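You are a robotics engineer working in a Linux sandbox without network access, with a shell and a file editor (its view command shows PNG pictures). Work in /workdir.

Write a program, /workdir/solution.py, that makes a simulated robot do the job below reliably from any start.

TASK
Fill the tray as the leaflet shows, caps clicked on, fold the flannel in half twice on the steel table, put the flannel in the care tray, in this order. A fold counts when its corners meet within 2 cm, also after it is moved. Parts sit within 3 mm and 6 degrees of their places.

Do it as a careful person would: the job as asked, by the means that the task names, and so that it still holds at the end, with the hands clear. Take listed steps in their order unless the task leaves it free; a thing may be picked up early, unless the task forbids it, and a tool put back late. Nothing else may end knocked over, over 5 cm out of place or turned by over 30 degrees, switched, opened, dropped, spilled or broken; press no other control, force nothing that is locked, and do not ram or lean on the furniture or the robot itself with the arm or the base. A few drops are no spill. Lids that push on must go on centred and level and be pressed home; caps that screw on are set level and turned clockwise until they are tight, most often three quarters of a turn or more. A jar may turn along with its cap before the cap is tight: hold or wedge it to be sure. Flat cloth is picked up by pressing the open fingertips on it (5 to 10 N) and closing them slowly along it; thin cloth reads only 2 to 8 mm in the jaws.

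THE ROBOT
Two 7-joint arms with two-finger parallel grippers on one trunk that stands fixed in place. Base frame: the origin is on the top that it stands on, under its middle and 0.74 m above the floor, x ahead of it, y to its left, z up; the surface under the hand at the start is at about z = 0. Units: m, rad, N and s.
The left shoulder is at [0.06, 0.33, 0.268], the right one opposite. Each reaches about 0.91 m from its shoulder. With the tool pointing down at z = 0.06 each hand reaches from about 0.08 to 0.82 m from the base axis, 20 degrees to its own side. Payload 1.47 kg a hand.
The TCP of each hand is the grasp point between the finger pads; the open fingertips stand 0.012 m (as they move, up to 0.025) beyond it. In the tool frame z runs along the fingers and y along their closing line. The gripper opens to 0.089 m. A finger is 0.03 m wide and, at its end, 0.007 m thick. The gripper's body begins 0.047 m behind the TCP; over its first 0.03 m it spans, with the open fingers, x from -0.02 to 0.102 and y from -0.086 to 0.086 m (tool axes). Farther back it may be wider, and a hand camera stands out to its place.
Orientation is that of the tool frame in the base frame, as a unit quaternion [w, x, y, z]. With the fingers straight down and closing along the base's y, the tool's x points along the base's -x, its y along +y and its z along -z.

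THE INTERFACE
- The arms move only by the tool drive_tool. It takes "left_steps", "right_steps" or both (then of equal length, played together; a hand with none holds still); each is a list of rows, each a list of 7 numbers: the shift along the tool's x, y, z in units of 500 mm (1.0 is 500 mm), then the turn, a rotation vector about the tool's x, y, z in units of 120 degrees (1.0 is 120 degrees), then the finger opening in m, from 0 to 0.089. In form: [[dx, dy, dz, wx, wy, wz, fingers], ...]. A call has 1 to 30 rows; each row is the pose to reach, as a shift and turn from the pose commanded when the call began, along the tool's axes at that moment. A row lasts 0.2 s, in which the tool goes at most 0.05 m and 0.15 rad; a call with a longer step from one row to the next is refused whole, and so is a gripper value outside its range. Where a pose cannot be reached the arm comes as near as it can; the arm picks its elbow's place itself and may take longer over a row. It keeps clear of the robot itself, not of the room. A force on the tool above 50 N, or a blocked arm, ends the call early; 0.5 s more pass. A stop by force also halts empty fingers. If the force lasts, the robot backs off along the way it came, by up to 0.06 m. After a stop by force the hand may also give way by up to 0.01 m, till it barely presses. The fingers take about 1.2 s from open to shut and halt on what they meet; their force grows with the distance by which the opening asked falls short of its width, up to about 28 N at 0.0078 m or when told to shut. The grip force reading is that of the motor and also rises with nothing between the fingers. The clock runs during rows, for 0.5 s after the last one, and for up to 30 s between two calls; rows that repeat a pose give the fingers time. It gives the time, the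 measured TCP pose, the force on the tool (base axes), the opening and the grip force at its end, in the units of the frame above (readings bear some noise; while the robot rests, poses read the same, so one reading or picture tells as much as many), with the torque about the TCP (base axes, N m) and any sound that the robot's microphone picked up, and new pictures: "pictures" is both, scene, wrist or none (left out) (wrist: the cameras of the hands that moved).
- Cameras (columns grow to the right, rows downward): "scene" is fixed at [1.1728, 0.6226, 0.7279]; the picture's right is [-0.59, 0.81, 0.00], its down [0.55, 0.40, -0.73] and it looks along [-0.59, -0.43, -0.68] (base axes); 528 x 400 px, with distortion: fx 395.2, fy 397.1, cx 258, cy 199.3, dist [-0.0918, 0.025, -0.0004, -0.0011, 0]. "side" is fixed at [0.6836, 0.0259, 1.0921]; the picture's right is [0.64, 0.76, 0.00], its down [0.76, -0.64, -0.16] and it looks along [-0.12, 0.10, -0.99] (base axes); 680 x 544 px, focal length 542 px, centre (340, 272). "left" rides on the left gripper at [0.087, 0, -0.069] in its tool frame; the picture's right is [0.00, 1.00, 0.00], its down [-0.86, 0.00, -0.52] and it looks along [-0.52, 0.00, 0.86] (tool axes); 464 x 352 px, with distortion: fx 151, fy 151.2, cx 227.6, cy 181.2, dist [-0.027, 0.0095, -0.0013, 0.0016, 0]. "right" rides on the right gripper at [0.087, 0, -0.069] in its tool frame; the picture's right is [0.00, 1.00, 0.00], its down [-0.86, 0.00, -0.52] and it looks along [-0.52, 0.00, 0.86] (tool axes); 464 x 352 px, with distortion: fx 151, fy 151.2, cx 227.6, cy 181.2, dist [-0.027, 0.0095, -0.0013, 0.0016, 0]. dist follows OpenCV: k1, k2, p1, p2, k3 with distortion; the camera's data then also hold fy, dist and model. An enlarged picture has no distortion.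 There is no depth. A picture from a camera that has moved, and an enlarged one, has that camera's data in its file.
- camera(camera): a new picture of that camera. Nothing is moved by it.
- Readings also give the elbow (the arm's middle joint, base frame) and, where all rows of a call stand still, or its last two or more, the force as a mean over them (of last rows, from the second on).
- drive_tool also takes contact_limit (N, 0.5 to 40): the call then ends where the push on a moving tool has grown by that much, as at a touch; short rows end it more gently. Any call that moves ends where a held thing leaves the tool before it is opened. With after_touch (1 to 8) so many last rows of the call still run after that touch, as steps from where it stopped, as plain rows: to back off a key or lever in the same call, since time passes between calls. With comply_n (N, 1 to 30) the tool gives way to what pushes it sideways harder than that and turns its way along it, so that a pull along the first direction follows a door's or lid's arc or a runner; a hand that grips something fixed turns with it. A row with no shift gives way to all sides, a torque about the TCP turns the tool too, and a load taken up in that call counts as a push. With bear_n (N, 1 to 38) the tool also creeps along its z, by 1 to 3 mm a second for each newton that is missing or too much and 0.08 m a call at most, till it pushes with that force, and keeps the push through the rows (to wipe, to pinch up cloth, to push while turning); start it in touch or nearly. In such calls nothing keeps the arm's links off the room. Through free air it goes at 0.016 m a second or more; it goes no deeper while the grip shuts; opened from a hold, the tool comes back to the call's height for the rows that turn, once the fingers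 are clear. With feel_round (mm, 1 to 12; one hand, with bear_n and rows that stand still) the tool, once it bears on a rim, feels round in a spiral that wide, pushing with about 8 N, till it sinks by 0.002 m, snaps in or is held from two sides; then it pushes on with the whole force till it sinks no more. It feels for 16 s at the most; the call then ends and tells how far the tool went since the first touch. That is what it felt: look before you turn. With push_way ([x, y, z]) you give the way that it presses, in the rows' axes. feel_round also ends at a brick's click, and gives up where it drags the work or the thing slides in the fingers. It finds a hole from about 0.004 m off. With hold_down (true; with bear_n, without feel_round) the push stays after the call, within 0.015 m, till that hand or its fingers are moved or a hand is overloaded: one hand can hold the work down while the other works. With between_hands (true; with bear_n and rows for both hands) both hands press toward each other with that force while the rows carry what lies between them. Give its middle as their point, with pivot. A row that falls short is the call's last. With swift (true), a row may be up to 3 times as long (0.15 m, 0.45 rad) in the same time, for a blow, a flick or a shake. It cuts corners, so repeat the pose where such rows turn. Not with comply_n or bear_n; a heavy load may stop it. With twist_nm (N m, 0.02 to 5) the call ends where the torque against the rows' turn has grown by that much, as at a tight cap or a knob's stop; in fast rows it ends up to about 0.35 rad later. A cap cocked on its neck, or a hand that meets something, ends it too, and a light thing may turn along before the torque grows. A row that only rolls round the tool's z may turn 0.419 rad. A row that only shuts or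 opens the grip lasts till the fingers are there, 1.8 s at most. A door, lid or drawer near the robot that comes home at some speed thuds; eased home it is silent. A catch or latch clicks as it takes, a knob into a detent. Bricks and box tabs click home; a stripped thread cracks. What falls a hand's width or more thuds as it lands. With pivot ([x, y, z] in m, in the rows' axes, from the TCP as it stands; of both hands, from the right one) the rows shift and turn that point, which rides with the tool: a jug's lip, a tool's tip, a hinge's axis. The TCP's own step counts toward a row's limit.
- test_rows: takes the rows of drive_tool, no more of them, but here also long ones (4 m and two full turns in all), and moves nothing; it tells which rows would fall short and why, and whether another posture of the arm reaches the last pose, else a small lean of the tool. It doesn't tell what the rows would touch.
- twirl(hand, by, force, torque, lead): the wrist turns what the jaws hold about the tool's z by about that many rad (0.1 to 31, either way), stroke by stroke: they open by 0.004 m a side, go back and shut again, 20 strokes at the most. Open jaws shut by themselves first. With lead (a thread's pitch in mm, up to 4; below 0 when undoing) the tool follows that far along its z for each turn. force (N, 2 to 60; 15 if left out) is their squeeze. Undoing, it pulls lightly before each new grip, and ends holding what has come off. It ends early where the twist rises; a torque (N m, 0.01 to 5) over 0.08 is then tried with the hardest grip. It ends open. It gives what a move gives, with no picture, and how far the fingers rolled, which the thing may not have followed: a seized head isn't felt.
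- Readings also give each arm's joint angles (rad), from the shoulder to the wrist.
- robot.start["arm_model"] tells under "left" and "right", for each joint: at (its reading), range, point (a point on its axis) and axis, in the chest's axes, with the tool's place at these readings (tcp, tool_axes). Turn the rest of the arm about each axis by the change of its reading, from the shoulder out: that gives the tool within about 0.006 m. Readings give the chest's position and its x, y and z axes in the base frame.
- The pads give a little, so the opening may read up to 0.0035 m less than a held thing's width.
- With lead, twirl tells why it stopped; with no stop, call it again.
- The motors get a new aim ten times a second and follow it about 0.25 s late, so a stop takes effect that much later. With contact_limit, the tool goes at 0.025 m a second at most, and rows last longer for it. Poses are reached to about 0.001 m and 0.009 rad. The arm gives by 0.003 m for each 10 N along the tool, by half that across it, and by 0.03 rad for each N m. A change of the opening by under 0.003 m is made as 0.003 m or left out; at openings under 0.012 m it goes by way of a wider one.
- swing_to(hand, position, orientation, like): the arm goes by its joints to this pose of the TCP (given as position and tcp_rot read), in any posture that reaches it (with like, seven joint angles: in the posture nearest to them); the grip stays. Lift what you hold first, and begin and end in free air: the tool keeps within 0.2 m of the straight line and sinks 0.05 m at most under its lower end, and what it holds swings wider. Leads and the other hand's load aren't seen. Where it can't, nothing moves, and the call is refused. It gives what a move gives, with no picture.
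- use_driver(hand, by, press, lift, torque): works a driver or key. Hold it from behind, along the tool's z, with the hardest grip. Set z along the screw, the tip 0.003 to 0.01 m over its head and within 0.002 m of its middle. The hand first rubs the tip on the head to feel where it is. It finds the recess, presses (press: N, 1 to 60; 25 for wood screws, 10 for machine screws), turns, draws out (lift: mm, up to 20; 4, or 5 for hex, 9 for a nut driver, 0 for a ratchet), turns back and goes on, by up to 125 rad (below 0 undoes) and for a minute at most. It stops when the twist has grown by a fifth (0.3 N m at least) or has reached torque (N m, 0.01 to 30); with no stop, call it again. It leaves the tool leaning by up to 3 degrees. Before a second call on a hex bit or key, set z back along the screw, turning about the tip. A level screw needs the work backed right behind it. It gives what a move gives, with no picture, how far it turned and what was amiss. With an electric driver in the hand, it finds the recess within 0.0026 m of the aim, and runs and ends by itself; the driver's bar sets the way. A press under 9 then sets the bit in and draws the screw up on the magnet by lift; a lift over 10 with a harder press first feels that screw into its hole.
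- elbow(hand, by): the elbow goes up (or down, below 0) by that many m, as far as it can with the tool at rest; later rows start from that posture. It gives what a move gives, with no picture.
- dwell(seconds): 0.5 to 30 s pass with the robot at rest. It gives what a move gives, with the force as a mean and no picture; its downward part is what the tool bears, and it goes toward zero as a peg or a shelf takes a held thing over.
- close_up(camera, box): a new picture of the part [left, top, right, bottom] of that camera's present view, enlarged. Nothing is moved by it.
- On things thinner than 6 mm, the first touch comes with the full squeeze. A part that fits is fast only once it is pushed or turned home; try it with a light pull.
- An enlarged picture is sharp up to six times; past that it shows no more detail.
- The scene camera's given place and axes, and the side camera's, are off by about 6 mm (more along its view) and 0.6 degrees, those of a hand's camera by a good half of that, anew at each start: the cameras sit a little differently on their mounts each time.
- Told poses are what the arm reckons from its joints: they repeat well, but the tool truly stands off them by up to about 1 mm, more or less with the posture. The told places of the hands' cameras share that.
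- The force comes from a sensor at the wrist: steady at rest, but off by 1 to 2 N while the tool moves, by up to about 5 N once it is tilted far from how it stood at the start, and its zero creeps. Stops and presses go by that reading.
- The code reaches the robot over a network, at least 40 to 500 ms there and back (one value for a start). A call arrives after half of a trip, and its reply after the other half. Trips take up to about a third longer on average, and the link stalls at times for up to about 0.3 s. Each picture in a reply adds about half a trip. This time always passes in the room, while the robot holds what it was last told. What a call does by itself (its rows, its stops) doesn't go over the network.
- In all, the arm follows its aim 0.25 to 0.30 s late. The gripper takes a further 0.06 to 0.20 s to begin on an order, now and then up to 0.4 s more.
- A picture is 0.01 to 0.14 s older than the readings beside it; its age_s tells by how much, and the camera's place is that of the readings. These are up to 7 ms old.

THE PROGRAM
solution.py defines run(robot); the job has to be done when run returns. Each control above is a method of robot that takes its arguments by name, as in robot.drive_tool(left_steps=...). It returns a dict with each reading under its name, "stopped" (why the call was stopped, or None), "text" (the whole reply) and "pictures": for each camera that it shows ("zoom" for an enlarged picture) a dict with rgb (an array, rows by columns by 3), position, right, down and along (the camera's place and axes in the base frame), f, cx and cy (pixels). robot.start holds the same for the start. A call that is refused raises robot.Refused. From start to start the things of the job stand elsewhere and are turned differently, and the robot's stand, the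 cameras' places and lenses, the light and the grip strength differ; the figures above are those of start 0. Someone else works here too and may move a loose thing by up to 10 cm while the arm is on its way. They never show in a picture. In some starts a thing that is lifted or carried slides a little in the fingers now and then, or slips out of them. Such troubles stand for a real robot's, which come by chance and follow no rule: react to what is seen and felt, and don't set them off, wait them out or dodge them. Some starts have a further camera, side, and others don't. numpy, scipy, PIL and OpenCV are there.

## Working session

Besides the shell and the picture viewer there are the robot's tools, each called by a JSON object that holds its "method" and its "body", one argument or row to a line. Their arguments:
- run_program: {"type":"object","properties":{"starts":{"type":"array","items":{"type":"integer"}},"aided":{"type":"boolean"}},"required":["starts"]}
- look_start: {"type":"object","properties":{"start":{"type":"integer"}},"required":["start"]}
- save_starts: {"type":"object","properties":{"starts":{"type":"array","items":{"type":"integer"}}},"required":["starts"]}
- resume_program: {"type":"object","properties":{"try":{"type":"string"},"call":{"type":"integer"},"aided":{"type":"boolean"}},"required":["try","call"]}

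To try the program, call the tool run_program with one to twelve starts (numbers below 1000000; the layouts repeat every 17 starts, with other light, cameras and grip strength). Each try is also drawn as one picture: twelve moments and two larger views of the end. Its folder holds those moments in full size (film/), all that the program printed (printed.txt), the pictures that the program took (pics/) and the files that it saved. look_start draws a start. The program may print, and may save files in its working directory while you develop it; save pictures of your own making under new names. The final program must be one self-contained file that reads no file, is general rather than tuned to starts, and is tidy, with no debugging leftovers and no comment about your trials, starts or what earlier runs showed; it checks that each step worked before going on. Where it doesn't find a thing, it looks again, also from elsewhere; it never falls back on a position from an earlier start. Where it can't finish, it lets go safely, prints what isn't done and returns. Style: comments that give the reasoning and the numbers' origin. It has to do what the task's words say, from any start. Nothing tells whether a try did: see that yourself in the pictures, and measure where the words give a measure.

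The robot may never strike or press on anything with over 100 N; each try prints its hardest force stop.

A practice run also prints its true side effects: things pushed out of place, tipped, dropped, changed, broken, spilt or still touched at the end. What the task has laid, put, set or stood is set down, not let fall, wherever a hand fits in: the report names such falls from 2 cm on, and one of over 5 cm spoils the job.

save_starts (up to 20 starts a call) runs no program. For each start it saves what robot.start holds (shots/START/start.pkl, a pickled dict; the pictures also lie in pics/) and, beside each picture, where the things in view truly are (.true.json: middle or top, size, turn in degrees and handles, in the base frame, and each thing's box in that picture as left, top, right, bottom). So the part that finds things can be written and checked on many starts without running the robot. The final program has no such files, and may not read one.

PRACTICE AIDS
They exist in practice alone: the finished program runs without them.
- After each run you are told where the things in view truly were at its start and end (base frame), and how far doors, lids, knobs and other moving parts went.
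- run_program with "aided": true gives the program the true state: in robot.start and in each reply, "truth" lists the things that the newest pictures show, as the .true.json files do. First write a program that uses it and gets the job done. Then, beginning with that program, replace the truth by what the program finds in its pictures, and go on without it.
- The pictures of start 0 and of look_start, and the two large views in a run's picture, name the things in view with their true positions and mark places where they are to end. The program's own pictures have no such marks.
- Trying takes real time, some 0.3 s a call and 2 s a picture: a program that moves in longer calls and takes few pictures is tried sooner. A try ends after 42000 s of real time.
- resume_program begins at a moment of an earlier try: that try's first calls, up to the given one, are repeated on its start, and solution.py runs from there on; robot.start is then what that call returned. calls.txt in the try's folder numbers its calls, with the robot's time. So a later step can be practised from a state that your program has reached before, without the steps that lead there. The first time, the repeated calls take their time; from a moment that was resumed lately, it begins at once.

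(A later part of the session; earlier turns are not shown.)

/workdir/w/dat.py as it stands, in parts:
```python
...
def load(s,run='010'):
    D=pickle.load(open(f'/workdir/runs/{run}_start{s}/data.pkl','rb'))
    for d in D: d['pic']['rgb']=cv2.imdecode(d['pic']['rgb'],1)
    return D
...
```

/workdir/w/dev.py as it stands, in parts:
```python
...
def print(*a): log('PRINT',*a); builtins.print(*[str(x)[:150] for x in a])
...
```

```bash
cd /workdir; cat w/src/g_shape.py w/src/h_flannel.py
```

```text
# ---------------------------------------------------------------- the flannel's shape

SIDE = 0.3  # of the spread flannel's outline, as measured
STRIDE = 0.002
# By the number of folds: the outline's length and width, the least and most that a side may be over that,
# and how blunt a corner may be.  Corners that miss each other by 2 cm make a side 1 cm longer.
NEAT = {0: ((SIDE, SIDE), -0.012, 0.015, 0.009),
        1: ((SIDE, 0.148), -0.012, 0.016, 0.012),
        2: ((0.148, 0.148), -0.012, 0.02, 0.016)}


class Shape:
    """The flannel's outline on a level plane, as points that run round it to the left."""

    def __init__(self, view, xy, z):
        steps = span(0.3, 0.001)
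        cells = at_height(xy + grid(steps, steps).reshape(len(steps), -1, 2), z)
        shown = view.shows(cells)
        patch = largest_patch((view.sample(view.colours["teal"], cells) > 0.5) & shown, 3)
        if patch.sum() < 1000:
            raise Trouble("the flannel is not to be seen")
        self.whole = not (maximum_filter(patch, 7) & ~shown).any()
        contour = cv2.findContours(patch.astype(np.uint8), cv2.RETR_EXTERNAL, cv2.CHAIN_APPROX_NONE)[0][0]
        self.area = cv2.contourArea(contour) * 1e-6
        points = gaussian_filter(cells[contour[:, 0, 1], contour[:, 0, 0], :2], (1.5, 0), mode="wrap")
        lengths = np.cumsum(np.linalg.norm(points - np.roll(points, 1, 0), axis=1))
        self.points = np.transpose([np.interp(np.arange(0, lengths[-1], STRIDE), lengths, values, period=lengths[-1])
                                    for values in points.T])
        self.middle = (self.points.min(0) + self.points.max(0)) / 2

    def chords(self, reach):
        """From each point, the ways to the points this far back and ahead along the outline."""
        return [unit(np.roll(self.points, side * round(reach / STRIDE), 0) - self.points) for side in (1, -1)]

    def bend(self, reach):
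        """How far the outline turns left at each point, taken over this reach."""
        back, ahead = self.chords(reach)
        return nearest_turn(heading(ahead.T) - heading(-back.T), 0)

    def inward(self, index):
        """The way that halves the corner at a point."""
        back, ahead = self.chords(0.03)
        return heading(across(ahead[index] - back[index]))

    @cached_property
    def tips(self):
        """By its point's number, how much each tip looks like a true corner (1) and not like a fold's end."""
        bends = [self.bend(reach) for reach in (0.012, 0.025, 0.05)]
        likeness = np.mean([np.minimum(bend / rad(full), 1) for bend, full in zip(bends, (70, 80, 90))], 0)
        peaks = (bends[1] == maximum_filter(bends[1], 25, mode="wrap")) & (bends[1] > rad(35))
        return {index: likeness[index] for index in np.flatnonzero(peaks)}

    def run(self, first, second):
        """The numbers of the points from one to another."""
        return np.arange(first, first + (second - first) % len(self.points)) % len(self.points)

    def edge_likeness(self, first, second):
        """The outline from one corner to the next is as long as the flannel's side and has no notch: 0 at best."""
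        run = self.run(first, second)
        notch = max(0, -self.bend(0.025)[run].min() - rad(15))
        return -abs(len(run) * STRIDE - SIDE) / 0.3 - 0.2 * notch

    def corners(self, yaw):
        """Where its four sides meet, round to the left from the hind right corner as seen along this heading."""
        turn = nearest_turn(rad(cv2.minAreaRect(self.points.astype(np.float32))[2]), yaw, np.pi / 2)
        ends = np.argmax(self.points @ Frame(np.zeros(2), turn).to_base(SQUARE).T, 0)
        lines = []
        for first, second in zip(ends, np.roll(ends, -1)):
            side = self.points[np.append(self.run(first, second), [second] * 2)]
            dx, dy, x, y = cv2.fitLine(side.astype(np.float32), cv2.DIST_L1, 0, 1e-4, 1e-3).ravel()
            lines.append([-dy, dx, dy * x - dx * y])
        meets = np.cross(np.roll(lines, 1, 0), lines)
        return meets[:, :2] / np.where(meets[:, 2:] == 0, 1e-9, meets[:, 2:])

    def sides(self, yaw):
        corners = self.corners(yaw)
        return np.linalg.norm(np.roll(corners, -1, 0) - corners, axis=1)

    def is_folded(self, folds, yaw):
        """Whether it is the rectangle that so many neat folds make, the first of them along this heading."""
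        size, least, most, blunt = NEAT[folds]
        excess = self.sides(yaw) - np.tile(size, 2)
        # A dog-ear shows as an outline that falls short of a corner.
        return least < excess.min() and excess.max() < most and cdist(self.corners(yaw), self.points).min(1).max() < blunt


# ---------------------------------------------------------------- the flannel

SITE_Y = 0.19  # from the table's edge to the middle of the spread flannel, which is short of the mast
HOVER_Z = 0.14
HANG_Z = 0.37  # here the flannel hangs free by two corners
SPAN = 0.115  # half the hands' distance at which its edge is still slack
# Spreading: (way beyond the site, height).  The hem lands first and the rest is drawn out after it.
DRAW = ((0.2, HANG_Z), (0.17, 0.32), (-0.07, 0.08), (-0.135, 0.04))
# Folding: (share of the way, height).  The arc is low, so that the lower half is not lifted or dragged.
ARC = ((0.08, 0.07), (0.42, 0.135), (0.58, 0.135), (0.9, 0.07), (1.0, 0.042))


def level(xy, z, yaw, opening=0.0):
    """A pose with the fingers straight down."""
    return np.array([*xy, z, yaw, 0, 0, opening])


@dataclass
class Pinch:
    """Where a hand takes the cloth.  While it shuts, it moves on so that the finger on the pinned side stays put."""
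    xy: np.ndarray
    yaw: float
    opening: float
    pinned: np.ndarray = field(default_factory=lambda: np.zeros(2))

    def place(self, opening):
        return self.xy + self.pinned * (self.opening - opening) / 2

    def pose(self, z):
        return level(self.xy, z, self.yaw, self.opening)


class Folder:
    """Spreads the flannel out, folds it twice and lays it in the tray."""

    def __init__(self, arms, eyes, scene, pilot, scout):
        self.arms, self.eyes, self.scene, self.pilot, self.scout = arms, eyes, scene, pilot, scout
        self.xy = None  # where the flannel is expected
        self.tried = []  # pairs of tips that did not lead to a spread flannel

    def fold_and_stow(self):
        """Look, and take the step that fits; whatever is not a neat fold of our own is spread out anew."""
        steps = (self.first_fold, self.second_fold, self.stow)
        folds = 0
        for turn in range(20):
            try:
                shape = self.look(folds)
                folds = next((n for n in range(folds, -1, -1) if shape.is_folded(n, self.scene.table.yaw)), None)
                if folds is None or not steps[folds](shape):
                    folds = 0
                    self.spread(shape)
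                elif folds == 2:
                    return
                else:
                    folds += 1
            except Trouble as trouble:
                print(f"Setback with the flannel: {trouble}")
                self.let_go(HANDS)
        raise Trouble("the flannel could not be folded")

    def outline(self, xy, z, reach, over):
        """The flannel as the left camera sees it from over a place."""
        pose = self.scout.station(xy, over, rad(15))
        self.pilot.travel("left", np.r_[pose[:6], WIDE], over=HOVER_Z)
        return Shape(self.eyes.close(at_height(xy, z), reach), xy, z)

    def look(self, folds):
        """The whole flannel from above, with the right hand out of the way."""
        self.arms.move({hand: [[KEEP, KEEP, max(self.arms.position(hand)[2], HOVER_Z), *[KEEP] * 4]] for hand in HANDS})
        self.pilot.travel("right", ASIDE["right"])
        for _ in range(4):
            if self.xy is None:
                self.scene.find_cloth(self.scout.find_tray())
                if not self.scene.cloth.n:
                    continue
                self.xy = (self.scene.cloth.mins + self.scene.cloth.maxes) / 2
            xy, self.xy = self.xy, None
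            shape = self.outline(xy, 0.004 + 0.005 * folds, 0.25, 0.31)
            self.xy = shape.middle
            if shape.whole or np.linalg.norm(shape.middle - xy) < 0.015:
                return shape
        raise Trouble("it is not to be seen whole")

    def is_clear(self, paths):
        """Whether the hands reach these poses and touch neither each other nor any thing on the way."""
        for poses in zip(*paths.values()):
            poses = dict(zip(paths, poses))
            for hand, pose in poses.items():
                axes = tool_axes(*pose[3:6])
                if (abs(pose[3] - azimuth(hand, pose)) > WRIST_TURN or not reachable(hand, pose[:3], axes)
                        or self.scene.room(pose[:3] + hand_points(pose[6]) @ axes.T, self.scene.others(), False) < 0):
                    return False
            if self.pilot.apart({**ASIDE, **poses}) < 0:
                return False
        return True

    def take(self, pinches, paths, force):
        """Go to the cloth, press the open fingertips on it and shut them slowly; paths are what is to follow."""
        arms = self.arms
        for hand in HANDS:
            if hand in pinches:
                self.pilot.travel(hand, pinches[hand].pose(HOVER_Z), HOVER_Z, [pinches[hand].pose(0.03), *paths[hand]])
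            elif hand == "left":
                self.pilot.travel(hand, ASIDE[hand], HOVER_Z)
        arms.move({hand: [pinch.pose(0.085)] for hand, pinch in pinches.items()})
        arms.move({hand: [pinch.pose(0.034)] for hand, pinch in pinches.items()}, step=0.005, contact_limit=5)
        arms.move({hand: [pinch.pose(KEEP)] * 5 for hand, pinch in pinches.items()}, bear_n=force)
        # Shut faster than 4 mm a row, the fingertips slide over the cloth.
        arms.move({hand: [level(pinch.place(opening), KEEP, KEEP, opening)
                          for opening in np.r_[np.arange(pinch.opening, 0, -0.004)[1:], 0, 0]]
                   for hand, pinch in pinches.items()}, bear_n=force)

    def holds(self, hands):
        """Pinched cloth reads 2 mm and more."""
        return all(self.arms.width(hand) > 0.001 for hand in hands)

    def let_go(self, hands, opening=0.05):
        self.arms.fingers(hands, opening)
        self.arms.move({hand: [[KEEP, KEEP, max(self.arms.position(hand)[2], 0.09), *[KEEP] * 4]] for hand in hands}, 0.025)

    # ---- spreading

    def site(self):
        """Where to spread it: 2.5 cm short of the tray, and no farther out than the right hand reaches well."""
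        table = self.scene.table
        nearest = table.to_own(self.scene.tray.to_base(SQUARE * TRAY_HALF))[:, 0].min()
        return Frame(table.to_base([min(nearest - SIDE / 2 - 0.025, 0.24), SITE_Y]), table.yaw)

    def hanging(self, hand, span, beyond, z):
        """The pose in which a hand holds its corner of the edge that is laid nearest to the table's edge."""
        site, side = self.site(), 1 if hand == "left" else -1
        return level(site.to_base([side * span, beyond]), z, site.yaw - rad(90 + 45 * side))

    def plan_lift(self, tips):
        """Pinches for these tips (place and inward heading, by hand) and paths that hang the flannel up, or None."""
        ends = {hand: self.hanging(hand, SPAN * (len(tips) - 1), 0.15, HANG_Z) for hand in tips}
        middle = np.mean([xy for xy, _ in tips.values()], 0)
        turn = 0.0
        if len(tips) == 2:
            # Turned farther than this, the arms would cross.
            turn = nearest_turn(self.scene.table.yaw - heading(tips["left"][0] - tips["right"][0]), rad(-45))
            if not rad(-140) < turn < rad(50):
                return None
        # Shut along the line that halves a corner, the fingers get the very corner.
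        for skew, inset in ((0, 0.015), (20, 0.015), (-20, 0.015), (40, 0.015), (-40, 0.015), (0, 0.035)):
            pinches, paths = {}, {}
            for hand, (xy, inward) in tips.items():
                side, end = 1 if hand == "left" else -1, ends[hand]
                yaw = nearest_turn(inward + side * rad(90 + skew), end[3] - turn, np.pi * len(tips))
                pinches[hand] = pinch = Pinch(xy + inset * way(inward), yaw, 0.06)
                # The hands go round each other, not past each other.
                spoke, goal = pinch.xy - middle, np.mean([pose[:2] for pose in ends.values()], 0)
                paths[hand] = [level(middle + share * (goal - middle) + way(heading(spoke) + share * turn)
                                     * np.interp(share, [0, 0.6], [np.linalg.norm(spoke), SPAN * (len(tips) - 1)]),
                                     z, yaw + share * (end[3] - yaw))
                               for share, z in ((0, 0.2), (0.25, 0.29), (0.5, 0.34), (0.75, HANG_Z))] + [end]
            if self.is_clear({hand: [pinches[hand].pose(0.03), *paths[hand]] for hand in tips}):
                return pinches, paths
        return None

    def choose_tips(self, shape):
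        """The tips that are likeliest the two ends of one edge; now and then one tip, which shakes up what lies double."""
        options = [(likeness - 1.5, {hand: index}) for index, likeness in shape.tips.items() for hand in HANDS]
        for right in shape.tips:
            for left in shape.tips:
                places = shape.points[[right, left]]
                if np.linalg.norm(places[1] - places[0]) > 0.16:
                    options.append((shape.tips[right] + shape.tips[left] + shape.edge_likeness(right, left),
                                    {"right": right, "left": left}))

        def merit(option):
            places = shape.points[list(option[1].values())]
            return option[0] - sum(len(old) == len(places) and np.abs(old - places).max() < 0.04 for old in self.tried)

        for _, choice in sorted(options, key=merit, reverse=True):
            tips = {hand: (shape.points[index], shape.inward(index)) for hand, index in choice.items()}
            if self.plan_lift(tips):
                self.tried.append(shape.points[list(choice.values())])
                return tips
        raise Trouble("there is no room to take it")

    def from_above(self, xy, inward):
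        """A tip as seen from straight above, where its unknown height does not shift it."""
        shape = self.outline(xy, 0.004, 0.11, 0.17)
        near = [(likeness - np.linalg.norm(shape.points[index] - xy) / 0.05, index) for index, likeness in shape.tips.items()]
        merit, index = best(near + [(0, None)])
        return (shape.points[index], shape.inward(index)) if merit > 0 else (xy, inward)

    def spread(self, shape):
        """Hang it up by two corners, and draw it out over the table."""
        arms = self.arms
        tips = self.choose_tips(shape)
        pinches, paths = self.plan_lift({hand: self.from_above(*tip) for hand, tip in tips.items()}) or self.plan_lift(tips)
        self.take(pinches, {hand: path + [self.hanging(hand, SPAN, *DRAW[-1])] for hand, path in paths.items()}, 7)
        arms.move({hand: [np.r_[path[0][:2], 0.09, path[0][3:]]] for hand, path in paths.items()}, 0.03)
        if not self.holds(tips):
            arms.move({hand: [level(pinch.xy, 0.045, KEEP)] for hand, pinch in pinches.items()}, 0.03)
            raise Trouble("the fingers did not get it")
        arms.move(paths, 0.035)
        span = 0.0
        if len(tips) == 2:
            arms.move({hand: [self.hanging(hand, SPAN + 0.02, 0.15, HANG_Z)] for hand in tips}, 0.005, contact_limit=2)
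            span = np.linalg.norm(arms.position("left") - arms.position("right")) / 2 - 0.003
        arms.move({hand: [self.hanging(hand, span, *point) for point in DRAW] for hand in tips}, 0.035)
        self.let_go(tips)
        self.xy = self.site().xy
        # If it has not opened, the same edge would only bring the same again.
        self.tried.append(self.site().to_base(SQUARE[:2] * SIDE / 2))

    # ---- folding

    def fold(self, pinches, goals, rise, force):
        """Carry what the pinches take over to the goals; tells whether there was room for that."""
        arms = self.arms
        paths = {hand: [level(pinch.place(0) + share * (goals[hand] - pinch.place(0)), z + rise * (share > 0.6), pinch.yaw)
                        for share, z in ARC] for hand, pinch in pinches.items()}
        if not self.is_clear({hand: [pinches[hand].pose(0.03), *path] for hand, path in paths.items()}):
            return False
        self.take(pinches, paths, force)
        for first, last in ((0, 1), (1, 3), (3, 5)):
            arms.move({hand: path[first:last] for hand, path in paths.items()}, 0.025)
            if last < 5 and not self.holds(pinches):
                arms.move({hand: [*path[last - 1::-1], level(pinches[hand].xy, 0.04, KEEP)] for hand, path in paths.items()}, 0.025)
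                raise Trouble("it has slipped from the fingers")
        self.let_go(pinches, pinches["right"].opening)
        self.xy = np.mean(list(goals.values()), 0)
        return True

    def first_fold(self, shape):
        """Each hand takes a corner at the table's edge to the corner behind it."""
        corners = shape.corners(self.scene.table.yaw)
        pinches, goals = {}, {}
        for hand, order in (("left", [1, 2, 0, 3]), ("right", [0, 3, 1, 2])):
            start, end, other_start, other_end = corners[order]
            ahead, inward = unit(end - start), unit(other_start - start)
            xy = start + 0.023 * inward + 0.022 * ahead
            pinches[hand] = Pinch(xy, nearest_turn(heading(inward), azimuth(hand, xy)), 0.05, ahead)
            # What the fingers have gathered unrolls when they open.
            goals[hand] = end + 0.021 * unit(other_end - end) - 0.051 * ahead
        return self.fold(pinches, goals, 0.0, 7)

    def second_fold(self, shape):
        """The right hand takes both layers at the middle of its end to the other end."""
        corners = shape.corners(self.scene.table.yaw)
        start, end = (corners[near] + 0.07 * unit(corners[other] - corners[near]) for near, other in ((3, 0), (2, 1)))
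        ahead = unit(end - start)
        pinch = Pinch(start + 0.025 * ahead, heading(-across(ahead)), 0.06, ahead)
        return self.fold({"right": pinch}, {"right": end - 0.055 * ahead}, 0.01, 9)

    # ---- into the tray

    def plan_stow(self, shape):
        """A pinch at the open edge near the four corners, and the path that draws the flannel into the bay."""
        corners, tray = shape.corners(self.scene.table.yaw), self.scene.tray
        for side in (3, 1):
            along = unit(corners[side] - corners[2])
            inward = across(along) * (1 if side == 3 else -1)
            xy = corners[2] + STOW["along"] * along + STOW["inset"] * inward
            for flip in (0, np.pi):
                yaw = nearest_turn(heading(along) + flip, azimuth("left", xy))
                pinch = Pinch(xy, yaw, STOW["opening"], inward * STOW["pin"])
                for draw in rad(np.array([90, 0, 180])):
                    drawn = tray.yaw + draw
                    middle = tray.to_base([0, BAY_Y + 0.005])
                    # The hand's place when the flannel lies in the middle of the bay.
                    turned = Frame(middle, drawn - heading(-inward))
                    end = turned.to_base(pinch.place(0) - corners.mean(0))
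                    final = nearest_turn(yaw + turned.yaw, azimuth("left", end))
                    path = [level(pinch.place(0) + 0.03 * inward, 0.09, yaw), level(pinch.place(0) + 0.06 * inward, 0.3, yaw)]
                    path += [level(end - back * way(drawn), z, final) for back, z in STOW["path"]]
                    if self.is_clear({"left": [pinch.pose(0.03), *path, np.r_[path[-1][:6], 0.05]]}):
                        return pinch, path
        raise Trouble("there is no room to lay it in the tray")

    def stow(self, shape):
        arms, scene = self.arms, self.scene
        self.pilot.travel("left", self.scout.station(scene.tray.xy, 0.24))
        if not self.scout.follow_tray(self.eyes.close(at_height(scene.tray.xy, DECK_Z), 0.18)):
            self.scout.find_tray()
        pinch, path = self.plan_stow(shape)
        self.take({"left": pinch}, {"left": path}, STOW["force"])
        arms.move({"left": path[:1]}, 0.025)
        if not self.holds(["left"]):
            arms.move({"left": [level(pinch.xy, 0.05, KEEP)]}, 0.025)
            raise Trouble("the fingers did not get it")
        arms.move({"left": path[1:]}, 0.025)
        self.let_go(["left"])
        self.xy = scene.tray.to_base([0, BAY_Y])
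        self.look(2)
        return True


STOW = dict(along=0.055, inset=0.025, opening=0.06, pin=1, force=12,
            path=((0.09, 0.3), (0.11, 0.19), (0.09, 0.15), (0.01, 0.075), (0.0, 0.055)))
```

```bash
cd /workdir; cat w/dev.py w/v1.py w/build.py w/fl.sh w/d11.py; ls w | tr '\n' ' '
```

```text
import pickle,traceback,builtins
np.set_printoptions(precision=3,suppress=True,linewidth=250)
LOG=open('log.txt','w'); DATA=[]; TRUTH={}; ST={'n':0,'tag':[],'arms':None,'shots':0}
def log(*a): LOG.write(f"[{ST['n']} {ST['arms'].now['t'] if ST['arms'] else 0:.0f}] "+' '.join(str(x) for x in a)+'\n'); LOG.flush()
def print(*a): log('PRINT',*a); builtins.print(*[str(x)[:150] for x in a])
NAME={('orange','bottle'):'antiseptic spray bottle',('blue','bottle'):'mouth drops bottle',('white','bottle'):'wound gel jar',('yellow','bottle'):'wound powder shaker',('red','bottle'):'swab tube'}
def tname(p): return NAME.get((p.colour,p.kind),str(p))
mm=lambda x:np.round(np.array(x)*1e3).astype(int).tolist()
_call=Arms.call
def call(self,control,**kw):
    ST['arms']=self; ST['n']+=1
    try: r=_call(self,control,**kw)
    except self.robot.Refused as e: log('REFUSED',control,str(e)[:150]); raise
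    for t in r.get('truth') or []:
        o=TRUTH.get(t['name'])
        if o and 'centre' in t and t['name'] not in('flannel',ST.get('cur')) and np.linalg.norm(np.array(t['centre'])-o['centre'])>.004: log('   MOVED',t['name'],o['centre'],t['centre'])
        TRUTH[t['name']]=t
    st=r.get('stopped')
    if (st and 'as much as was asked' not in st) or r.get('heard') or control=='swing_to' or 'feel_round' in kw: log('   ',ST['tag'][-1:],control,'feel'*('feel_round' in kw),st and st[:150],r.get('heard',''))
    if 'short' in r.get('text',''): log('   SHORT',ST['tag'][-1:],[l[:200] for l in r['text'].splitlines() if 'short' in l][:1])
    return r
Arms.call=call
_view=Eyes.view
def view(self,picture):
    v=_view(self,picture)
    if picture['rgb'] is not self.arms.robot.start['pictures']['left']['rgb']:
        DATA.append(dict(n=ST['n'],tag='/'.join(ST['tag']),cur=ST.get('cur'),pic=dict(picture,rgb=cv2.imencode('.png',picture['rgb'])[1]),tool=v.tool,mount=self.mount,truth=dict(TRUTH)))
    return v
Eyes.view=view
def wrap(cls,name,after=None,before=None):
    f=getattr(cls,name)
    def g(s,*a,**k):
        ST['tag'].append(name)
        try:
            before and before(s,*a); o=f(s,*a,**k); after and after(s,o,*a); return o
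        finally: ST['tag'].pop()
    setattr(cls,name,g)
def err(p):
    t=TRUTH.get(tname(p)); return mm(p.middle-t['centre']) if t else '?'
def cloth(scene):
    t=TRUTH.get('flannel')
    return (mm(scene.table.to_own(t['own_corners'])),t['lies_open'],t['top_z']) if t else ''
def shot(s,tag,C,r=.2):
    if not SHOTS: return
    c=s.arms.robot.start['pictures']['scene']; d=np.array(C)-c['position']; z=d@c['along']; x=np.array([d@c['right'],d@c['down']])/z*c['f']+[c['cx'],c['cy']]; h=min(r/z*c['f'],199)*np.array([1.32,1]); x=np.clip(x,h,np.array([528,400])-h)
    p=s.arms.call('close_up',camera='scene',box=np.r_[x-h,x+h].astype(int).tolist())['pictures']['zoom']; cv2.imwrite(f"v_{ST['shots']:02d}_{tag}.png",p['rgb'][...,::-1]); ST['shots']+=1; log(' shot',tag,*cloth(s.scene))
SHOTS=True
def dump(s):
    sc=s.scene; fr=lambda f:(f.xy,f.yaw)
    pickle.dump(dict(table=fr(sc.table),tray=fr(sc.tray),leaflet=fr(sc.leaflet),mount=s.eyes.mount,xy=getattr(s,'xy',None),tried=getattr(s,'tried',[]),opening=s.arms.opening,placed=[str(p) for p in sc.placed],
        start={k:(v if k!='pictures' else {c:dict(p,rgb=np.zeros((1,1,3))+0*np.zeros(1) if 0 else p['rgb'].shape) for c,p in v.items()}) for k,v in s.arms.robot.start.items() if k not in('truth','text')},now={k:v for k,v in s.arms.now.items() if k not in('truth','text','pictures','arm_model')}),open(f"state_{ST['n']}.pkl",'wb'))
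for n in('survey','calibrate','find_tray','search'): wrap(Scout,n)
for n in('pick','insert','set_down','nudge'): wrap(Filler,n,before=lambda s,*a,n=n:n in('set_down','nudge') and log(' ',n))
wrap(Scout,'sort_out',lambda s,o,*a:log('sort_out',{k:err(p) for k,p in s.scene.loose.items() if not p.upright or err(p)=='?' or np.abs(err(p)).max()>4},'missing',[str(p) for p in PARTS if str(p) not in s.scene.loose and str(p) not in map(str,s.scene.placed)]))
wrap(Scout,'inspect',lambda s,o,p:log('  inspect',p,err(p),'->',o and (o.axis,err(o))))
wrap(Scout,'take_stock',lambda s,o:log('stock table',s.scene.table,'tray',mm(s.scene.tray.xy-TRUTH['care tray']['centre'][:2]) if TRUTH else '','mount',s.eyes.mount*1e3))
wrap(Filler,'bring',lambda s,o,p,*a:log('placed',p,err(s.scene.seat(p))),lambda s,p,*a:ST.update(cur=tname(p)))
wrap(Filler,'confirm',lambda s,o,p,*a:err(o)!='?' and np.abs(err(o)).max()>2 and log('  confirm',p,err(o)))
wrap(Filler,'check_hold',lambda s,o,*a:log('  hold',err(s.carried()),'tilt',np.degrees(np.arccos(s.carried().axis[2])).round(1)))
wrap(Filler,'is_home',lambda s,o,p,*a:o or log('  not home',p))
wrap(Filler,'press',lambda s,o,p:log('  press',o))
wrap(Folder,'look',lambda s,o,f:(log('look',f,o.whole,'sides',mm(o.sides(s.scene.table.yaw)),'at',mm(s.scene.table.to_own(o.corners(s.scene.table.yaw))),'blunt',mm(cdist(o.corners(s.scene.table.yaw),o.points).min(1)),'truth',*cloth(s.scene)),dump(s)),lambda s,f:dump(s))
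wrap(Folder,'choose_tips',lambda s,o,sh:log(' tips',{h:(mm(s.scene.table.to_own(xy)),round(np.degrees(a-s.scene.table.yaw))) for h,(xy,a) in o.items()}))
wrap(Folder,'from_above',lambda s,o,xy,a:log(' above',mm(s.scene.table.to_own(o[0])),round(np.degrees(o[1]-s.scene.table.yaw))))
wrap(Folder,'take',lambda s,o,p,*a:log(' take',ST['tag'][-2:-1],{h:(s.arms.width(h),mm(s.scene.table.to_own(s.arms.position(h))),s.arms.now[h+'_force'][2]) for h in p}))
wrap(Folder,'let_go',before=lambda s,hs,*a:(log(' let go',{h:(s.arms.width(h),mm(s.scene.table.to_own(s.arms.position(h)))) for h in hs}),shot(s,'letgo',np.mean([s.arms.position(h) for h in hs],0),.2 if len(hs)>1 else .15)))
for n in('spread','first_fold','second_fold','stow'): wrap(Folder,n,before=lambda s,*a,n=n:log(n))
_run=run
def run(robot):
    for t in robot.start.get('truth') or []: TRUTH[t['name']]=t
    try: globals().get('setup',lambda r:0)(robot); _run(robot)
    except Exception: print('CRASH',traceback.format_exc()[-140:]); log(traceback.format_exc())
    finally: log('END'); pickle.dump(DATA,open('data.pkl','wb'))
def setup(robot):
    k=layout(robot); log('layout',k)
    STOW.update([dict(),dict(along=.075,inset=.015,opening=.07,pin=0),dict(along=.03,inset=.015,opening=.06,pin=0)][k%3]); log(STOW)
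import sys,glob
src=''.join(open(f).read() for f in sorted(glob.glob('/workdir/w/src/*.py')))
for d in sys.argv[1:]: src+='\n\n'+open(f'/workdir/w/{d}.py').read()
open('/workdir/solution.py','w').write(src); compile(src,'s','exec'); print(len(src.splitlines()),'lines')
# usage: fl.sh RUN START [n]
sed -n '/ look /,$p' /workdir/runs/$1_start$2/log.txt | sed 's/np.float64//g; s/, /,/g; s/; the commanded pose.*//; s/the held thing left the tool/LEFT-TOOL/; s/ blunt/ b/; s/ sides//; s/stopped in row//; s/drive_tool//' | grep -v "PRINT Setback with the flannel: *[0-9]\| above " | tr -d "'" | cut -c1-${W:-215} | head -${3:-40}
from dat import *
g=lib(); globals().update({k:v for k,v in g.items() if k!='__name__'})
def L(s,run='011'): return pickle.load(open(f'/workdir/runs/{run}_start{s}/data.pkl','rb'))
def V(d): return View(dict(d['pic'],rgb=cv2.imdecode(d['pic']['rgb'],1)),d['tool'],d['mount'])
def ttray(d): t=d['truth']['care tray']; return Tray(np.array(t['centre'][:2]),rad(t['yaw']))
def draw(im,v,pts,c=(255,0,255)):
    for u in v.project(pts): cv2.circle(im,tuple(np.clip(u,-99,999).astype(int)),0,c,-1)
    return im
arm.py b6.sh build.py cam.py cl0.py cl1.py col.py d11.py dat.py dev.py dry.py e1.py e2.py e3.py e4.py e5.py e6.py fake.py fk.sh fl.sh h1.py h2.py h3.py keys.py lg.sh lib0.py m1.png m2.png mont.py post.py post2.py ring.py src sub.py t1.py t10.py t2.py t3.py t4.py t5.py t6.py t7.py t8.py t9.py v1.py 
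```

```bash
cd /workdir; for s in 208 213; do echo == $s; bash w/fl.sh 011 $s 45; done
```

```text
== 208
[220 450] look 0 True [161,58,237,171] at [[121,91],[226,212],[220,270],[-8,205]] b [2,6,1,19] truth [[40,174,3],[134,215,2],[213,310,11],[103,77,16]] 0.24 0.077
[220 450] spread
[220 450]  tips {right: ([105,74],83),left: ([214,304],-105)}
[226 463]     [take] swing_to  None 
[231 479]  take [spread] {right: (0.0072,[110,92,30],6.7),left: (0.0042,[207,291,31],6.3)}
[235 490]  let go {right: (0.0065,[127,55,41]),left: (0.0042,[353,52,43])}
[236 490]  shot letgo [[74,290,7],[371,301,3],[348,46,33],[122,59,25]] 0.87 0.033
[242 504] look 0 True [289,299,299,297] at [[94,0],[383,7],[371,306],[73,296]] b [0,5,6,5] truth [[74,290,7],[371,301,3],[380,11,3],[93,2,7]] 0.99 0.011
[242 504] first_fold
[248 521]  take [first_fold] {left: (0.0072,[359,51,29],6.3),right: (0.0061,[115,47,29],8.4)}
[251 526]  let go {left: (0.0072,[352,255,43]),right: (0.0061,[98,246,43])}
[252 526]  shot letgo [[75,299,7],[371,299,3],[371,253,17],[75,244,21]] 0.53 0.038
[258 540] look 1 True [304,145,297,148] at [[77,153],[380,155],[374,300],[76,301]] b [1,4,2,3] truth [[73,296,5],[371,299,3],[370,302,13],[78,299,9]] 0.52 0.018
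[258 540] second_fold
[264 557]  take [second_fold] {right: (0.0095,[130,230,33],10.2)}
[267 563]  let go {right: (0.0095,[322,230,52])}
[268 563]  shot letgo [[295,280,25],[363,299,3],[363,302,12],[296,290,45]] 0.24 0.058
[274 575] look 2 True [149,148,170,152] at [[232,160],[381,150],[398,297],[229,312]] b [0,2,8,6] truth [[382,295,16],[362,299,3],[362,302,10],[394,296,3]] 0.28 0.033
[274 575] spread
[274 575]  tips {right: ([232,307],-45),left: ([380,151],131)}
[280 587]     [take] swing_to  None 
[285 610]  take [spread] {right: (0.0084,[244,289,37],7.3),left: (0.0061,[364,170,37],6.9)}
[289 621]  let go {right: (0.0057,[147,54,43]),left: (0.0065,[334,54,41])}
[290 621]  shot letgo [[250,107,18],[137,157,10],[240,307,3],[438,85,5]] 0.65 0.043
[296 634] look 0 True [127,304,295,318] at [[350,-2],[444,83],[245,312],[47,93]] b [9,3,9,51] truth [[260,140,8],[134,162,10],[243,304,3],[441,86,4]] 0.69 0.034
[296 634] spread
[296 634]  tips {right: ([441,84],-181),left: ([244,303],-91)}
[302 648]     [take] swing_to  None 
[307 670]  take [spread] {right: (0.0061,[425,90,32],7.0),left: (0.0065,[244,287,28],6.9)}
[311 684]  let go {right: (0.0053,[109,57,39]),left: (0.0057,[369,54,40])}
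[312 684]  shot letgo [[94,316,6],[390,310,3],[369,52,16],[102,62,17]] 0.97 0.029
[318 696] look 0 True [295,300,301,294] at [[86,28],[381,13],[392,313],[92,321]] b [2,5,5,6] truth [[94,316,6],[390,310,3],[378,18,3],[87,30,5]] 1.0 0.015
[318 696] first_fold
[324 714]  take [first_fold] {left: (0.0068,[359,59,29],6.0),right: (0.0065,[111,72,28],6.2)}
[327 719]  let go {left: (0.0068,[370,263,42]),right: (0.0061,[113,270,43])}
[328 719]  shot letgo [[95,316,6],[390,307,3],[388,261,15],[92,270,17]] 0.5 0.036
[334 732] look 1 True [301,151,301,150] at [[86,176],[388,161],[395,312],[94,325]] b [2,1,2,1] truth [[93,314,5],[390,307,3],[392,314,13],[95,323,16]] 0.51 0.02
[334 732] second_fold
[340 750]  take [second_fold] {right: (0.0106,[144,254,31],8.4)}
[343 755]  let go {right: (0.0095,[337,245,53])}
[344 755]  shot letgo [[312,290,28],[385,308,3],[387,314,11],[313,304,45]] 0.24 0.055
[350 767] look 2 True [149,147,165,151] at [[245,175],[394,162],[416,307],[252,326]] b [1,1,5,5] truth [[399,305,18],[384,309,3],[386,315,9],[413,307,11]] 0.28 0.034
[350 767] stow
[357 802]  take [stow] {left: (0.0334,[385,296,26],10.8)}
[360 812]  let go {left: (0.0103,[601,360,55])}
== 213
[212 403] look 0 True [223,179,96,284] at [[2,199],[212,126],[309,277],[244,347]] b [20,2,16,1] truth [[64,183,3],[152,267,3],[227,359,3],[196,113,3]] 0.36 0.052
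[212 403] spread
[212 403]  tips {right: ([197,114],98),left: ([229,358],-88)}
[218 411]     [take] swing_to  None 
[220 417]     [take] swing_to  None 
[225 438]  take [spread] {right: (0.0048,[195,129,28],7.4),left: (0.0036,[228,344,28],5.2)}
[229 452]  let go {right: (0.0048,[123,55,40]),left: (0.0036,[358,54,40])}
[230 452]  shot letgo [[76,310,6],[373,322,3],[358,52,21],[122,55,17]] 0.97 0.038
[236 464] look 0 True [298,302,300,296] at [[91,18],[389,25],[374,327],[75,313]] b [6,4,5,4] truth [[76,310,6],[373,322,3],[383,27,3],[95,18,3]] 1.0 0.01
[236 464] first_fold
[237 466]     [take] swing_to  None 
[243 482]  take [first_fold] {left: (0.006,[364,69,28],6.1),right: (0.0092,[113,64,28],7.3)}
[246 488]  let go {left: (0.006,[355,275,41]),right: (0.0092,[98,264,42])}
[247 488]  shot letgo [[76,308,6],[372,320,3],[374,274,23],[80,262,19]] 0.51 0.037
[253 502] look 1 True [303,152,300,149] at [[81,162],[383,177],[375,328],[76,311]] b [2,1,3,3] truth [[76,308,6],[372,320,3],[373,326,12],[79,308,21]] 0.52 0.021
[253 502] second_fold
[259 520]  take [second_fold] {right: (0.0112,[133,245,30],20.1)}
[262 525]  let go {right: (0.0112,[325,256,53])}
[263 525]  shot letgo [[288,304,26],[366,321,3],[367,327,11],[293,313,40]] 0.24 0.052
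[269 537] look 2 True [132,150,136,149] at [[243,173],[375,179],[368,328],[232,322]] b [4,3,3,4] truth [[298,319,37],[366,321,3],[366,327,11],[320,318,55]] 0.24 0.055
[269 537] spread
[269 537]  tips {right: ([235,318],-40),left: ([374,181],-219)}
[275 549]     [take] swing_to  None 
[280 565]  take [spread] {right: (0.0116,[249,308,37],7.0),left: (0.01,[361,193,40],7.7)}
[284 575]  let go {right: (0.0083,[134,55,43]),left: (0.0,[350,54,40])}
[285 575]  shot letgo [[105,150,33],[73,91,3],[88,152,10],[97,154,20]] 0.27 0.035
[291 586] look 0 True [160,157,155,159] at [[112,10],[271,35],[255,191],[102,169]] b [14,5,5,2] truth [[123,172,29],[85,107,3],[104,170,8],[115,173,16]] 0.29 0.047
[291 586] spread
[291 586]  tips {right: ([120,22],50),left: ([253,187],-130)}
[297 597]     [take] swing_to  None 
[302 615]  take [spread] {right: (0.008,[134,34,37],7.1),left: (0.0068,[243,171,32],6.8)}
[304 620]     [spread]    15 (left hand): LEFT-TOOL
[304 620]  let go {left: (0.0,[342,313,371]),right: (0.0065,[116,273,368])}
[305 620]  shot letgo [[42,318,249],[55,267,251],[18,301,239],[40,283,226]] 0.16 0.366
[313 632] look 0 True [174,168,154,166] at [[66,165],[231,220],[190,382],[45,330]] b [10,20,13,1] truth [[72,354,7],[42,269,11],[42,330,3],[66,296,3]] 0.31 0.084
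[313 632] spread
[313 632]  tips {right: ([76,170],66),left: ([184,370],-121)}
[319 641]     [take] swing_to  None 
[325 675]  take [spread] {right: (0.0077,[83,187,33],6.6),left: (0.0048,[175,357,30],7.4)}
[329 687]  let go {right: (0.0071,[125,56,39]),left: (0.0048,[355,55,41])}
[330 687]  shot letgo [[383,139,11],[91,123,12],[101,199,3],[397,170,3]] 0.55 0.044
[336 698] look 0 True [303,165,292,192] at [[87,18],[390,15],[395,179],[105,209]] b [5,4,7,9] truth [[383,139,11],[88,123,11],[101,201,3],[397,170,3]] 0.58 0.023
[336 698] spread
[336 698]  tips {right: ([95,16],50),left: ([398,168],-148)}
[342 707]     [take] swing_to  None 
```

```bash
cd /workdir; python3 - <<'E'
import json
t=json.load(open('shots/0/pics/000_scene.true.json'))
t=t if isinstance(t,list) else t.get('things',t)
for x in t:
    if x['name'] in('flannel','care tray') or 'table' in x['name'] or 'leaf' in x['name']: print(x)
print([x['name'] for x in t])
E
cat w/keys.py | cut -c1-300; sed -n 1,60p w/fake.py | cut -c1-220; cat w/dry.py w/fk.sh w/dat.py| cut -c1-220
```

```text
{'name': 'flannel', 'centre': [0.245, 0.031, 0.021], 'corners': [[0.135, -0.04, 0.012], [0.322, -0.071, 0.003], [0.359, 0.075, 0.045], [0.265, 0.125, 0.003]], 'top_z': 0.058, 'own_corners': [[0.175, -0.036, 0.003], [0.222, 0.057, 0.003], [0.247, 0.084, 0.058], [0.322, -0.071, 0.003]], 'lies_open': 0.3, 'box': [241, 109, 302, 152]}
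{'name': 'steel table', 'top': [0.322, 0.244, 0.0], 'size': [1.34, 0.69], 'yaw': 45.0}
{'name': 'leaflet', 'centre': [0.311, 0.556, 0.133], 'size': [0.42, 0.193, 0.265], 'yaw': 45.0, 'tilt': 0, 'foot_top_z': [0.0, 0.265], 'box': [367, 83, 533, 286]}
{'name': 'care tray', 'centre': [0.532, 0.316, 0.017], 'size': [0.25, 0.275, 0.034], 'yaw': 45.0, 'tilt': 0, 'foot_top_z': [0.0, 0.034], 'box': [249, 177, 380, 269]}
['antiseptic spray bottle', 'mouth drops bottle', 'wound gel jar', 'wound powder shaker', 'swab tube', 'orange cap', 'blue cap', 'white cap', 'yellow cap', 'red cap', 'flannel', 'steel table', 'care tray inside', 'leaflet', 'care tray']
KEYS={0: [0.3508, 0.302, 0.4586, -0.0616], 1: [0.438, 0.468, 0.4627, 0.0104], 2: [0.4226, 0.3989, 0.4621, 0.0252], 3: [0.4123, 0.4532, 0.4626, -0.0096], 4: [0.4383, 0.3677, 0.4622, -0.0215], 5: [0.2493, 0.683, 0.3908, -0.0373], 6: [0.3478, 0.3058, 0.3826, -0.0823], 7: [0.3705, 0.3818, 0.3871, 0.0625
def layout(robot):
    v=np.array(list(robot.start['left_position'][:2])+list(robot.start['right_position'][:2])); return min(KEYS,key=lambda k:np.abs(v-KEYS[k]).sum())
"offline tray world: kinematics, crude contact, painter renderer"
import sys,pickle,os,time; sys.path.insert(0,'/workdir/w'); import numpy as np, cv2
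from scipy.spatial.transform import Rotation as Rot
from cam import truth,proj
from dat import lib,NAME
G=lib(); globals().update({k:G[k] for k in 'Part Tray Leaflet Scene UP SIZES SQUARE TRAY_HALF BAY_HALF BAY_Y DECK_Z SEAT_Z FLOOR_Z at_height circle replace hand_points tip_length unit way'.split()})
RGB=dict(red=(170,35,30),orange=(230,110,30),yellow=(220,185,40),blue=(35,75,180),white=(225,222,215))
CLOTH=[]
class Fake:
    class Refused(Exception): pass
    def __init__(s,k,seed=0,pdrop=0):
        s.start=pickle.load(open(f'/workdir/shots/{k}/start.pkl','rb')); T=truth(k); s.now=dict(s.start); s.rng=np.random.default_rng(seed); s.pdrop=pdrop; s.n=0
        s.w=Scene(); s.w.tray=Tray(np.array(T['care tray']['centre'][:2]),np.radians(T['care tray']['yaw'])); L=T['leaflet']; y=np.radians(L['yaw'])
        s.w.leaflet=Leaflet(np.array(L['centre'][:2])-.0965*way(y+np.pi/2),y); s.edge=np.array(T['steel table']['top'][:2])@way(np.radians(135))-.375
        s.parts={}
        for (c,kd),n in NAME.items():
            p=np.array(T[n]['centre'][:2]) if n in T else np.array([.8,.1]); s.parts[f'{c} {kd}']=Part(c,kd,at_height(p,0))
        s.heap=np.array(T['flannel']['own_corners'])[[0,1,2,3]]; s.held=None; s.snapped=set(); s.mount=s.rng.normal(0,.003,3); s.moved=False; s.drops=0; s.warned=0
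    def fk(s,h,q):
        m=s.start['arm_model'][h]; R=np.eye(3); t=np.array([0,0,.268]); P=[];A=[]
        for p,a,d in zip(np.array(m['point']),np.array(m['axis']),np.asarray(q)-m['at']):
            P.append(R@p+t); A.append(R@a); Q=cv2.Rodrigues(a/np.linalg.norm(a)*d)[0]; t=t+R@(p-Q@p); R=R@Q
        return R@m['tcp']+t, R@np.array(m['tool_axes']).T, np.array(P), np.array(A)
    def R(s,h): return Rot.from_quat(np.roll(s.now[h+'_tcp_rot'],-1)).as_matrix()
    def floor(s,p):
        seat=s.w.seat(p); off=np.linalg.norm((p.base-seat.base)[:2])
        if p.upright and off<.0013: return seat.base[2]
        if p.upright and off<.012: return DECK_Z if p.kind=='bottle' else SEAT_Z+SIZES[p.colour][1]
        return s.w.ground(p.middle[:2])
    def low(s,p): return min(p.base[2],p.top[2])-p.radius*np.sqrt(max(0,1-p.axis[2]**2))*(not p.upright)
    def settle(s,n,axis=None):
        p=s.parts[n]; a=p.axis if axis is None else axis; a=UP*np.sign(a[2]) if abs(a[2])>.9 else unit(a*[1,1,0]); f=s.floor(p)
        if axis is None and s.low(p)-f>.02: print('   FALL',n,round(s.low(p)-f,3))
        xy=s.w.seat(p).base[:2] if f==s.w.seat(p).base[2] else p.middle[:2]
        s.parts[n]=replace(p,axis=a,base=at_height(xy,f+(p.height/2 if a[2] else p.radius))-p.height/2*a); s.held=None
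    def place(s,p,R):
        if s.held: n,b,a=s.held; s.parts[n]=replace(s.parts[n],base=p+R@b,axis=R@a)
    def touch(s,p,R,w):
        if s.held and s.low(s.parts[s.held[0]])<s.floor(s.parts[s.held[0]]): return 'held'
        H=p+hand_points(w)@R.T
        if H[:,2].min()<-.0005: return 'table'
        if s.w.tray.distance(H).min()<-.002: return 'tray'
        for n,q in s.parts.items():
            if (not s.held or n!=s.held[0]) and np.linalg.norm(q.middle-p)<.2 and q.distance(H).min()<-.0015 and (q.holds(H).any() or q.kind=='cap'): return n
    def drive_tool(s,**kw):
        stop=None; heard=''
        for h in('left','right'):
            rows=kw.get(h+'_steps')
            if not rows: continue
            assert len(rows)<=30; p0=np.array(s.now[h+'_position']); R0=s.R(h); q=np.array(s.now[h+'_joint angles']); pp,Rp=p0,R0; w=s.now[h+'_width']; n=len(rows)
            for r in rows:
                r=np.array(r); p=p0+R0@r[:3]*.5; R=R0@Rot.from_rotvec(r[3:6]*np.radians(120)).as_matrix(); assert np.linalg.norm(p-pp)<.0501 and Rot.from_matrix(R@Rp.T).magnitude()<.151 and 0<=r[6]<=.089,(r,p-pp)
                if h=='left':
                    if s.held and r[6]>w+.002: s.settle(s.held[0])
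                    if not s.held and r[6]<w:
                        for nm,t in s.parts.items():
                            c=(np.linspace(t.base,t.top,15)-p)@R; k=(abs(c[:,0])<.017)&(abs(c[:,1])<w/2)&(c[:,2]<.025+(t.radius if not t.upright else 0))&(c[:,2]>-.01)
                            if k.any() and r[6]<2*t.radius<w: s.held=(nm,(t.base-p)@R*[1,0,1]+s.rng.normal(0,.0007,3)*[1,0,1],unit(t.axis@R*[1,0,1]))
                    w=2*s.parts[s.held[0]].radius-.001 if s.held else r[6]
                    if not s.held and kw.get('contact_limit')==8:
import sys,os; sys.path.insert(0,'/workdir/w'); os.chdir('/tmp/dry')
import dat
g={'__name__':'__main__'}; exec(compile(open('/workdir/solution.py').read(),'sol','exec'),g); dat.lib=lambda *a:g
import fake
r=fake.Fake(int(sys.argv[1]),0,0); r.start.pop('truth',None); g['SHOTS']=False; fake.cloth(r,len(sys.argv)>2); g['run'](r)
# usage: fk.sh PDROP layout...
p=$1; shift; printf "%s\n" "$@" | xargs -P2 -I{} sh -c "OMP_NUM_THREADS=1 timeout 500 python3 /workdir/w/fake.py {} {} $p > /tmp/fk_{}.txt 2>&1"; for k in "$@"; do uniq /tmp/fk_$k.txt | tail -${N:-12} | cut -c1-170; done
import pickle,cv2,numpy as np,sys,glob
sys.path.insert(0,'/workdir/w')
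def lib(*extra):
    src=''.join(open(f).read() for f in sorted(glob.glob('/workdir/w/src/*.py')) if not extra or f.split('/')[-1][0] in extra[0]); g={'__name__':'__main__'}; exec(compile(src,'lib','exec'),g); return g
def load(s,run='010'):
    D=pickle.load(open(f'/workdir/runs/{run}_start{s}/data.pkl','rb'))
    for d in D: d['pic']['rgb']=cv2.imdecode(d['pic']['rgb'],1)
    return D
def mount(s,run='010'):
    l=[l for l in open(f'/workdir/runs/{run}_start{s}/log.txt') if l.startswith('mount')][0]; return np.array(l.split('[')[1].split(']')[0].split(),float)
def sheet(ims,cols,out,scale=1):
    from PIL import Image
    ims=[np.clip(i,0,255).astype(np.uint8) for i in ims]; h=max(i.shape[0] for i in ims); w=max(i.shape[1] for i in ims)
    M=np.zeros((h*((len(ims)+cols-1)//cols),w*cols,3),np.uint8)
    for k,i in enumerate(ims): M[k//cols*h:k//cols*h+i.shape[0],k%cols*w:k%cols*w+i.shape[1]]=i if i.ndim==3 else i[...,None]
    if scale!=1: M=cv2.resize(M,None,fx=scale,fy=scale,interpolation=cv2.INTER_AREA)
    Image.fromarray(M).save(out)
STARTS=[102,103,104,105,106,107,109,111,113,114,115,117]
COL={'antiseptic spray bottle':'orange','mouth drops bottle':'blue','wound gel jar':'white','wound powder shaker':'yellow','swab tube':'red'}
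NAME={(c,'bottle'):n for n,c in COL.items()}; NAME.update({(c,'cap'):c+' cap' for c in COL.values()}); KEY={n:k for k,n in NAME.items()}
np.set_printoptions(precision=2,suppress=True,linewidth=200)
```

```bash
cd /workdir; W=190 bash w/fl.sh 011 219 70 | cut -c1-170 | grep -v "swing_to" | head -60
```

```text
[657 1018] look 0 True [268,263,269,239] at [[379,170],[646,170],[623,432],[355,407]] b [4,0,3,2] truth [[79,195,3],[163,290,3],[237,389,3],[260,144,3]] 0.4 0.048
[657 1018] spread
[657 1018]  tips {right: ([379,175],42),left: ([613,135],126)}
[664 1032]    MOVED wound powder shaker [0.581,0.223,0.045] [0.588,0.222,0.047]
[664 1032]    MOVED swab tube [0.611,0.258,0.05] [0.618,0.258,0.051]
[664 1032]    MOVED yellow cap [0.581,0.223,0.077] [0.592,0.222,0.078]
[664 1032]    MOVED care tray [0.465,0.251,0.017] [0.469,0.253,0.017]
[665 1033]    MOVED mouth drops bottle [0.519,0.146,0.048] [0.523,0.147,0.048]
[665 1033]    MOVED wound gel jar [0.55,0.183,0.038] [0.555,0.183,0.038]
[665 1033]    MOVED swab tube [0.618,0.258,0.051] [0.624,0.257,0.052]
[665 1033]    MOVED blue cap [0.519,0.146,0.08] [0.523,0.147,0.08]
[665 1033]    MOVED white cap [0.55,0.183,0.064] [0.555,0.183,0.064]
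[665 1033]    MOVED care tray [0.469,0.253,0.017] [0.475,0.255,0.017]
[667 1038]    MOVED wound powder shaker [0.59,0.221,0.045] [0.595,0.219,0.046]
[667 1038]    MOVED swab tube [0.624,0.257,0.052] [0.628,0.256,0.053]
[667 1038]    MOVED yellow cap [0.591,0.221,0.077] [0.597,0.219,0.078]
[667 1038]    MOVED care tray [0.475,0.255,0.017] [0.479,0.256,0.017]
[667 1038]     [take]    4 (left hand): LEFT-TOOL
[667 1038]  let go {left: (0.046,[602,148,85]),right: (0.0443,[391,186,46])}
[668 1038]  shot letgo [[79,195,3],[163,290,3],[237,389,3],[260,144,3]] 0.4 0.048
[669 1040]    MOVED yellow cap [0.597,0.219,0.078] [0.593,0.22,0.077]
[676 1052] look 0 True [268,264,269,237] at [[387,171],[654,151],[648,415],[380,408]] b [4,0,3,3] truth [[79,195,3],[163,290,3],[237,389,3],[260,144,3]] 0.4 0.048
[676 1052] spread
[676 1052]  tips {right: ([439,158],88),left: ([620,119],123)}
[683 1067]    MOVED antiseptic spray bottle [0.493,0.114,0.054] [0.503,0.12,0.054]
[683 1067]    MOVED mouth drops bottle [0.525,0.147,0.048] [0.537,0.152,0.048]
[683 1067]    MOVED wound gel jar [0.558,0.182,0.038] [0.571,0.185,0.038]
[683 1067]    MOVED wound powder shaker [0.594,0.22,0.045] [0.61,0.221,0.045]
[683 1067]    MOVED swab tube [0.625,0.253,0.05] [0.646,0.253,0.051]
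[683 1067]    MOVED orange cap [0.493,0.114,0.091] [0.503,0.12,0.091]
[683 1067]    MOVED blue cap [0.525,0.147,0.08] [0.537,0.152,0.08]
[683 1067]    MOVED white cap [0.558,0.182,0.064] [0.571,0.185,0.064]
[683 1067]    MOVED yellow cap [0.594,0.22,0.077] [0.61,0.221,0.077]
[683 1067]    MOVED care tray [0.479,0.256,0.017] [0.497,0.263,0.017]
[684 1069]    MOVED wound powder shaker [0.61,0.221,0.045] [0.614,0.221,0.045]
[684 1069]    MOVED swab tube [0.646,0.253,0.051] [0.65,0.253,0.051]
[684 1069]    MOVED yellow cap [0.61,0.221,0.077] [0.614,0.221,0.077]
[684 1069]    MOVED care tray [0.497,0.263,0.017] [0.501,0.265,0.017]
[686 1138]    MOVED antiseptic spray bottle [0.505,0.121,0.054] [0.514,0.115,0.054]
[686 1138]    MOVED mouth drops bottle [0.539,0.153,0.048] [0.547,0.148,0.048]
[686 1138]    MOVED wound gel jar [0.574,0.186,0.038] [0.58,0.182,0.038]
[686 1138]    MOVED wound powder shaker [0.614,0.221,0.045] [0.618,0.22,0.045]
[686 1138]    MOVED orange cap [0.505,0.121,0.091] [0.514,0.115,0.091]
[686 1138]    MOVED blue cap [0.539,0.153,0.08] [0.547,0.148,0.08]
[686 1138]    MOVED white cap [0.574,0.186,0.064] [0.58,0.182,0.064]
[686 1138]    MOVED yellow cap [0.614,0.221,0.077] [0.618,0.22,0.077]
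[686 1138]    MOVED care tray [0.501,0.265,0.017] [0.503,0.258,0.017]
[686 1138]  take [spread] {right: (0.0,[400,178,58],6.9),left: (0.0552,[636,143,68],7.0)}
[687 1140]     [spread]    2 (right hand): LEFT-TOOL
[687 1140]  let go {left: (0.0451,[637,144,88]),right: (0.0,[395,174,83])}
[688 1140]  shot letgo [[79,195,3],[163,290,3],[237,389,3],[260,144,3]] 0.4 0.048
[696 1154] look 0 True [267,256,269,240] at [[403,155],[670,140],[669,396],[400,395]] b [7,1,2,4] truth [[79,195,3],[163,290,3],[237,389,3],[260,144,3]] 0.4 0.048
[696 1154] spread
[696 1154]  tips {right: ([404,162],38),left: ([668,125],105)}
[708 1182]    MOVED wound gel jar [0.58,0.182,0.038] [0.584,0.179,0.038]
[708 1182]    MOVED wound powder shaker [0.618,0.22,0.045] [0.624,0.214,0.045]
[708 1182]    MOVED swab tube [0.65,0.252,0.05] [0.658,0.244,0.05]
[708 1182]    MOVED white cap [0.58,0.182,0.064] [0.584,0.179,0.064]
[708 1182]    MOVED yellow cap [0.618,0.22,0.077] [0.624,0.214,0.077]
[708 1182]    MOVED care tray [0.503,0.258,0.017] [0.513,0.259,0.017]
```

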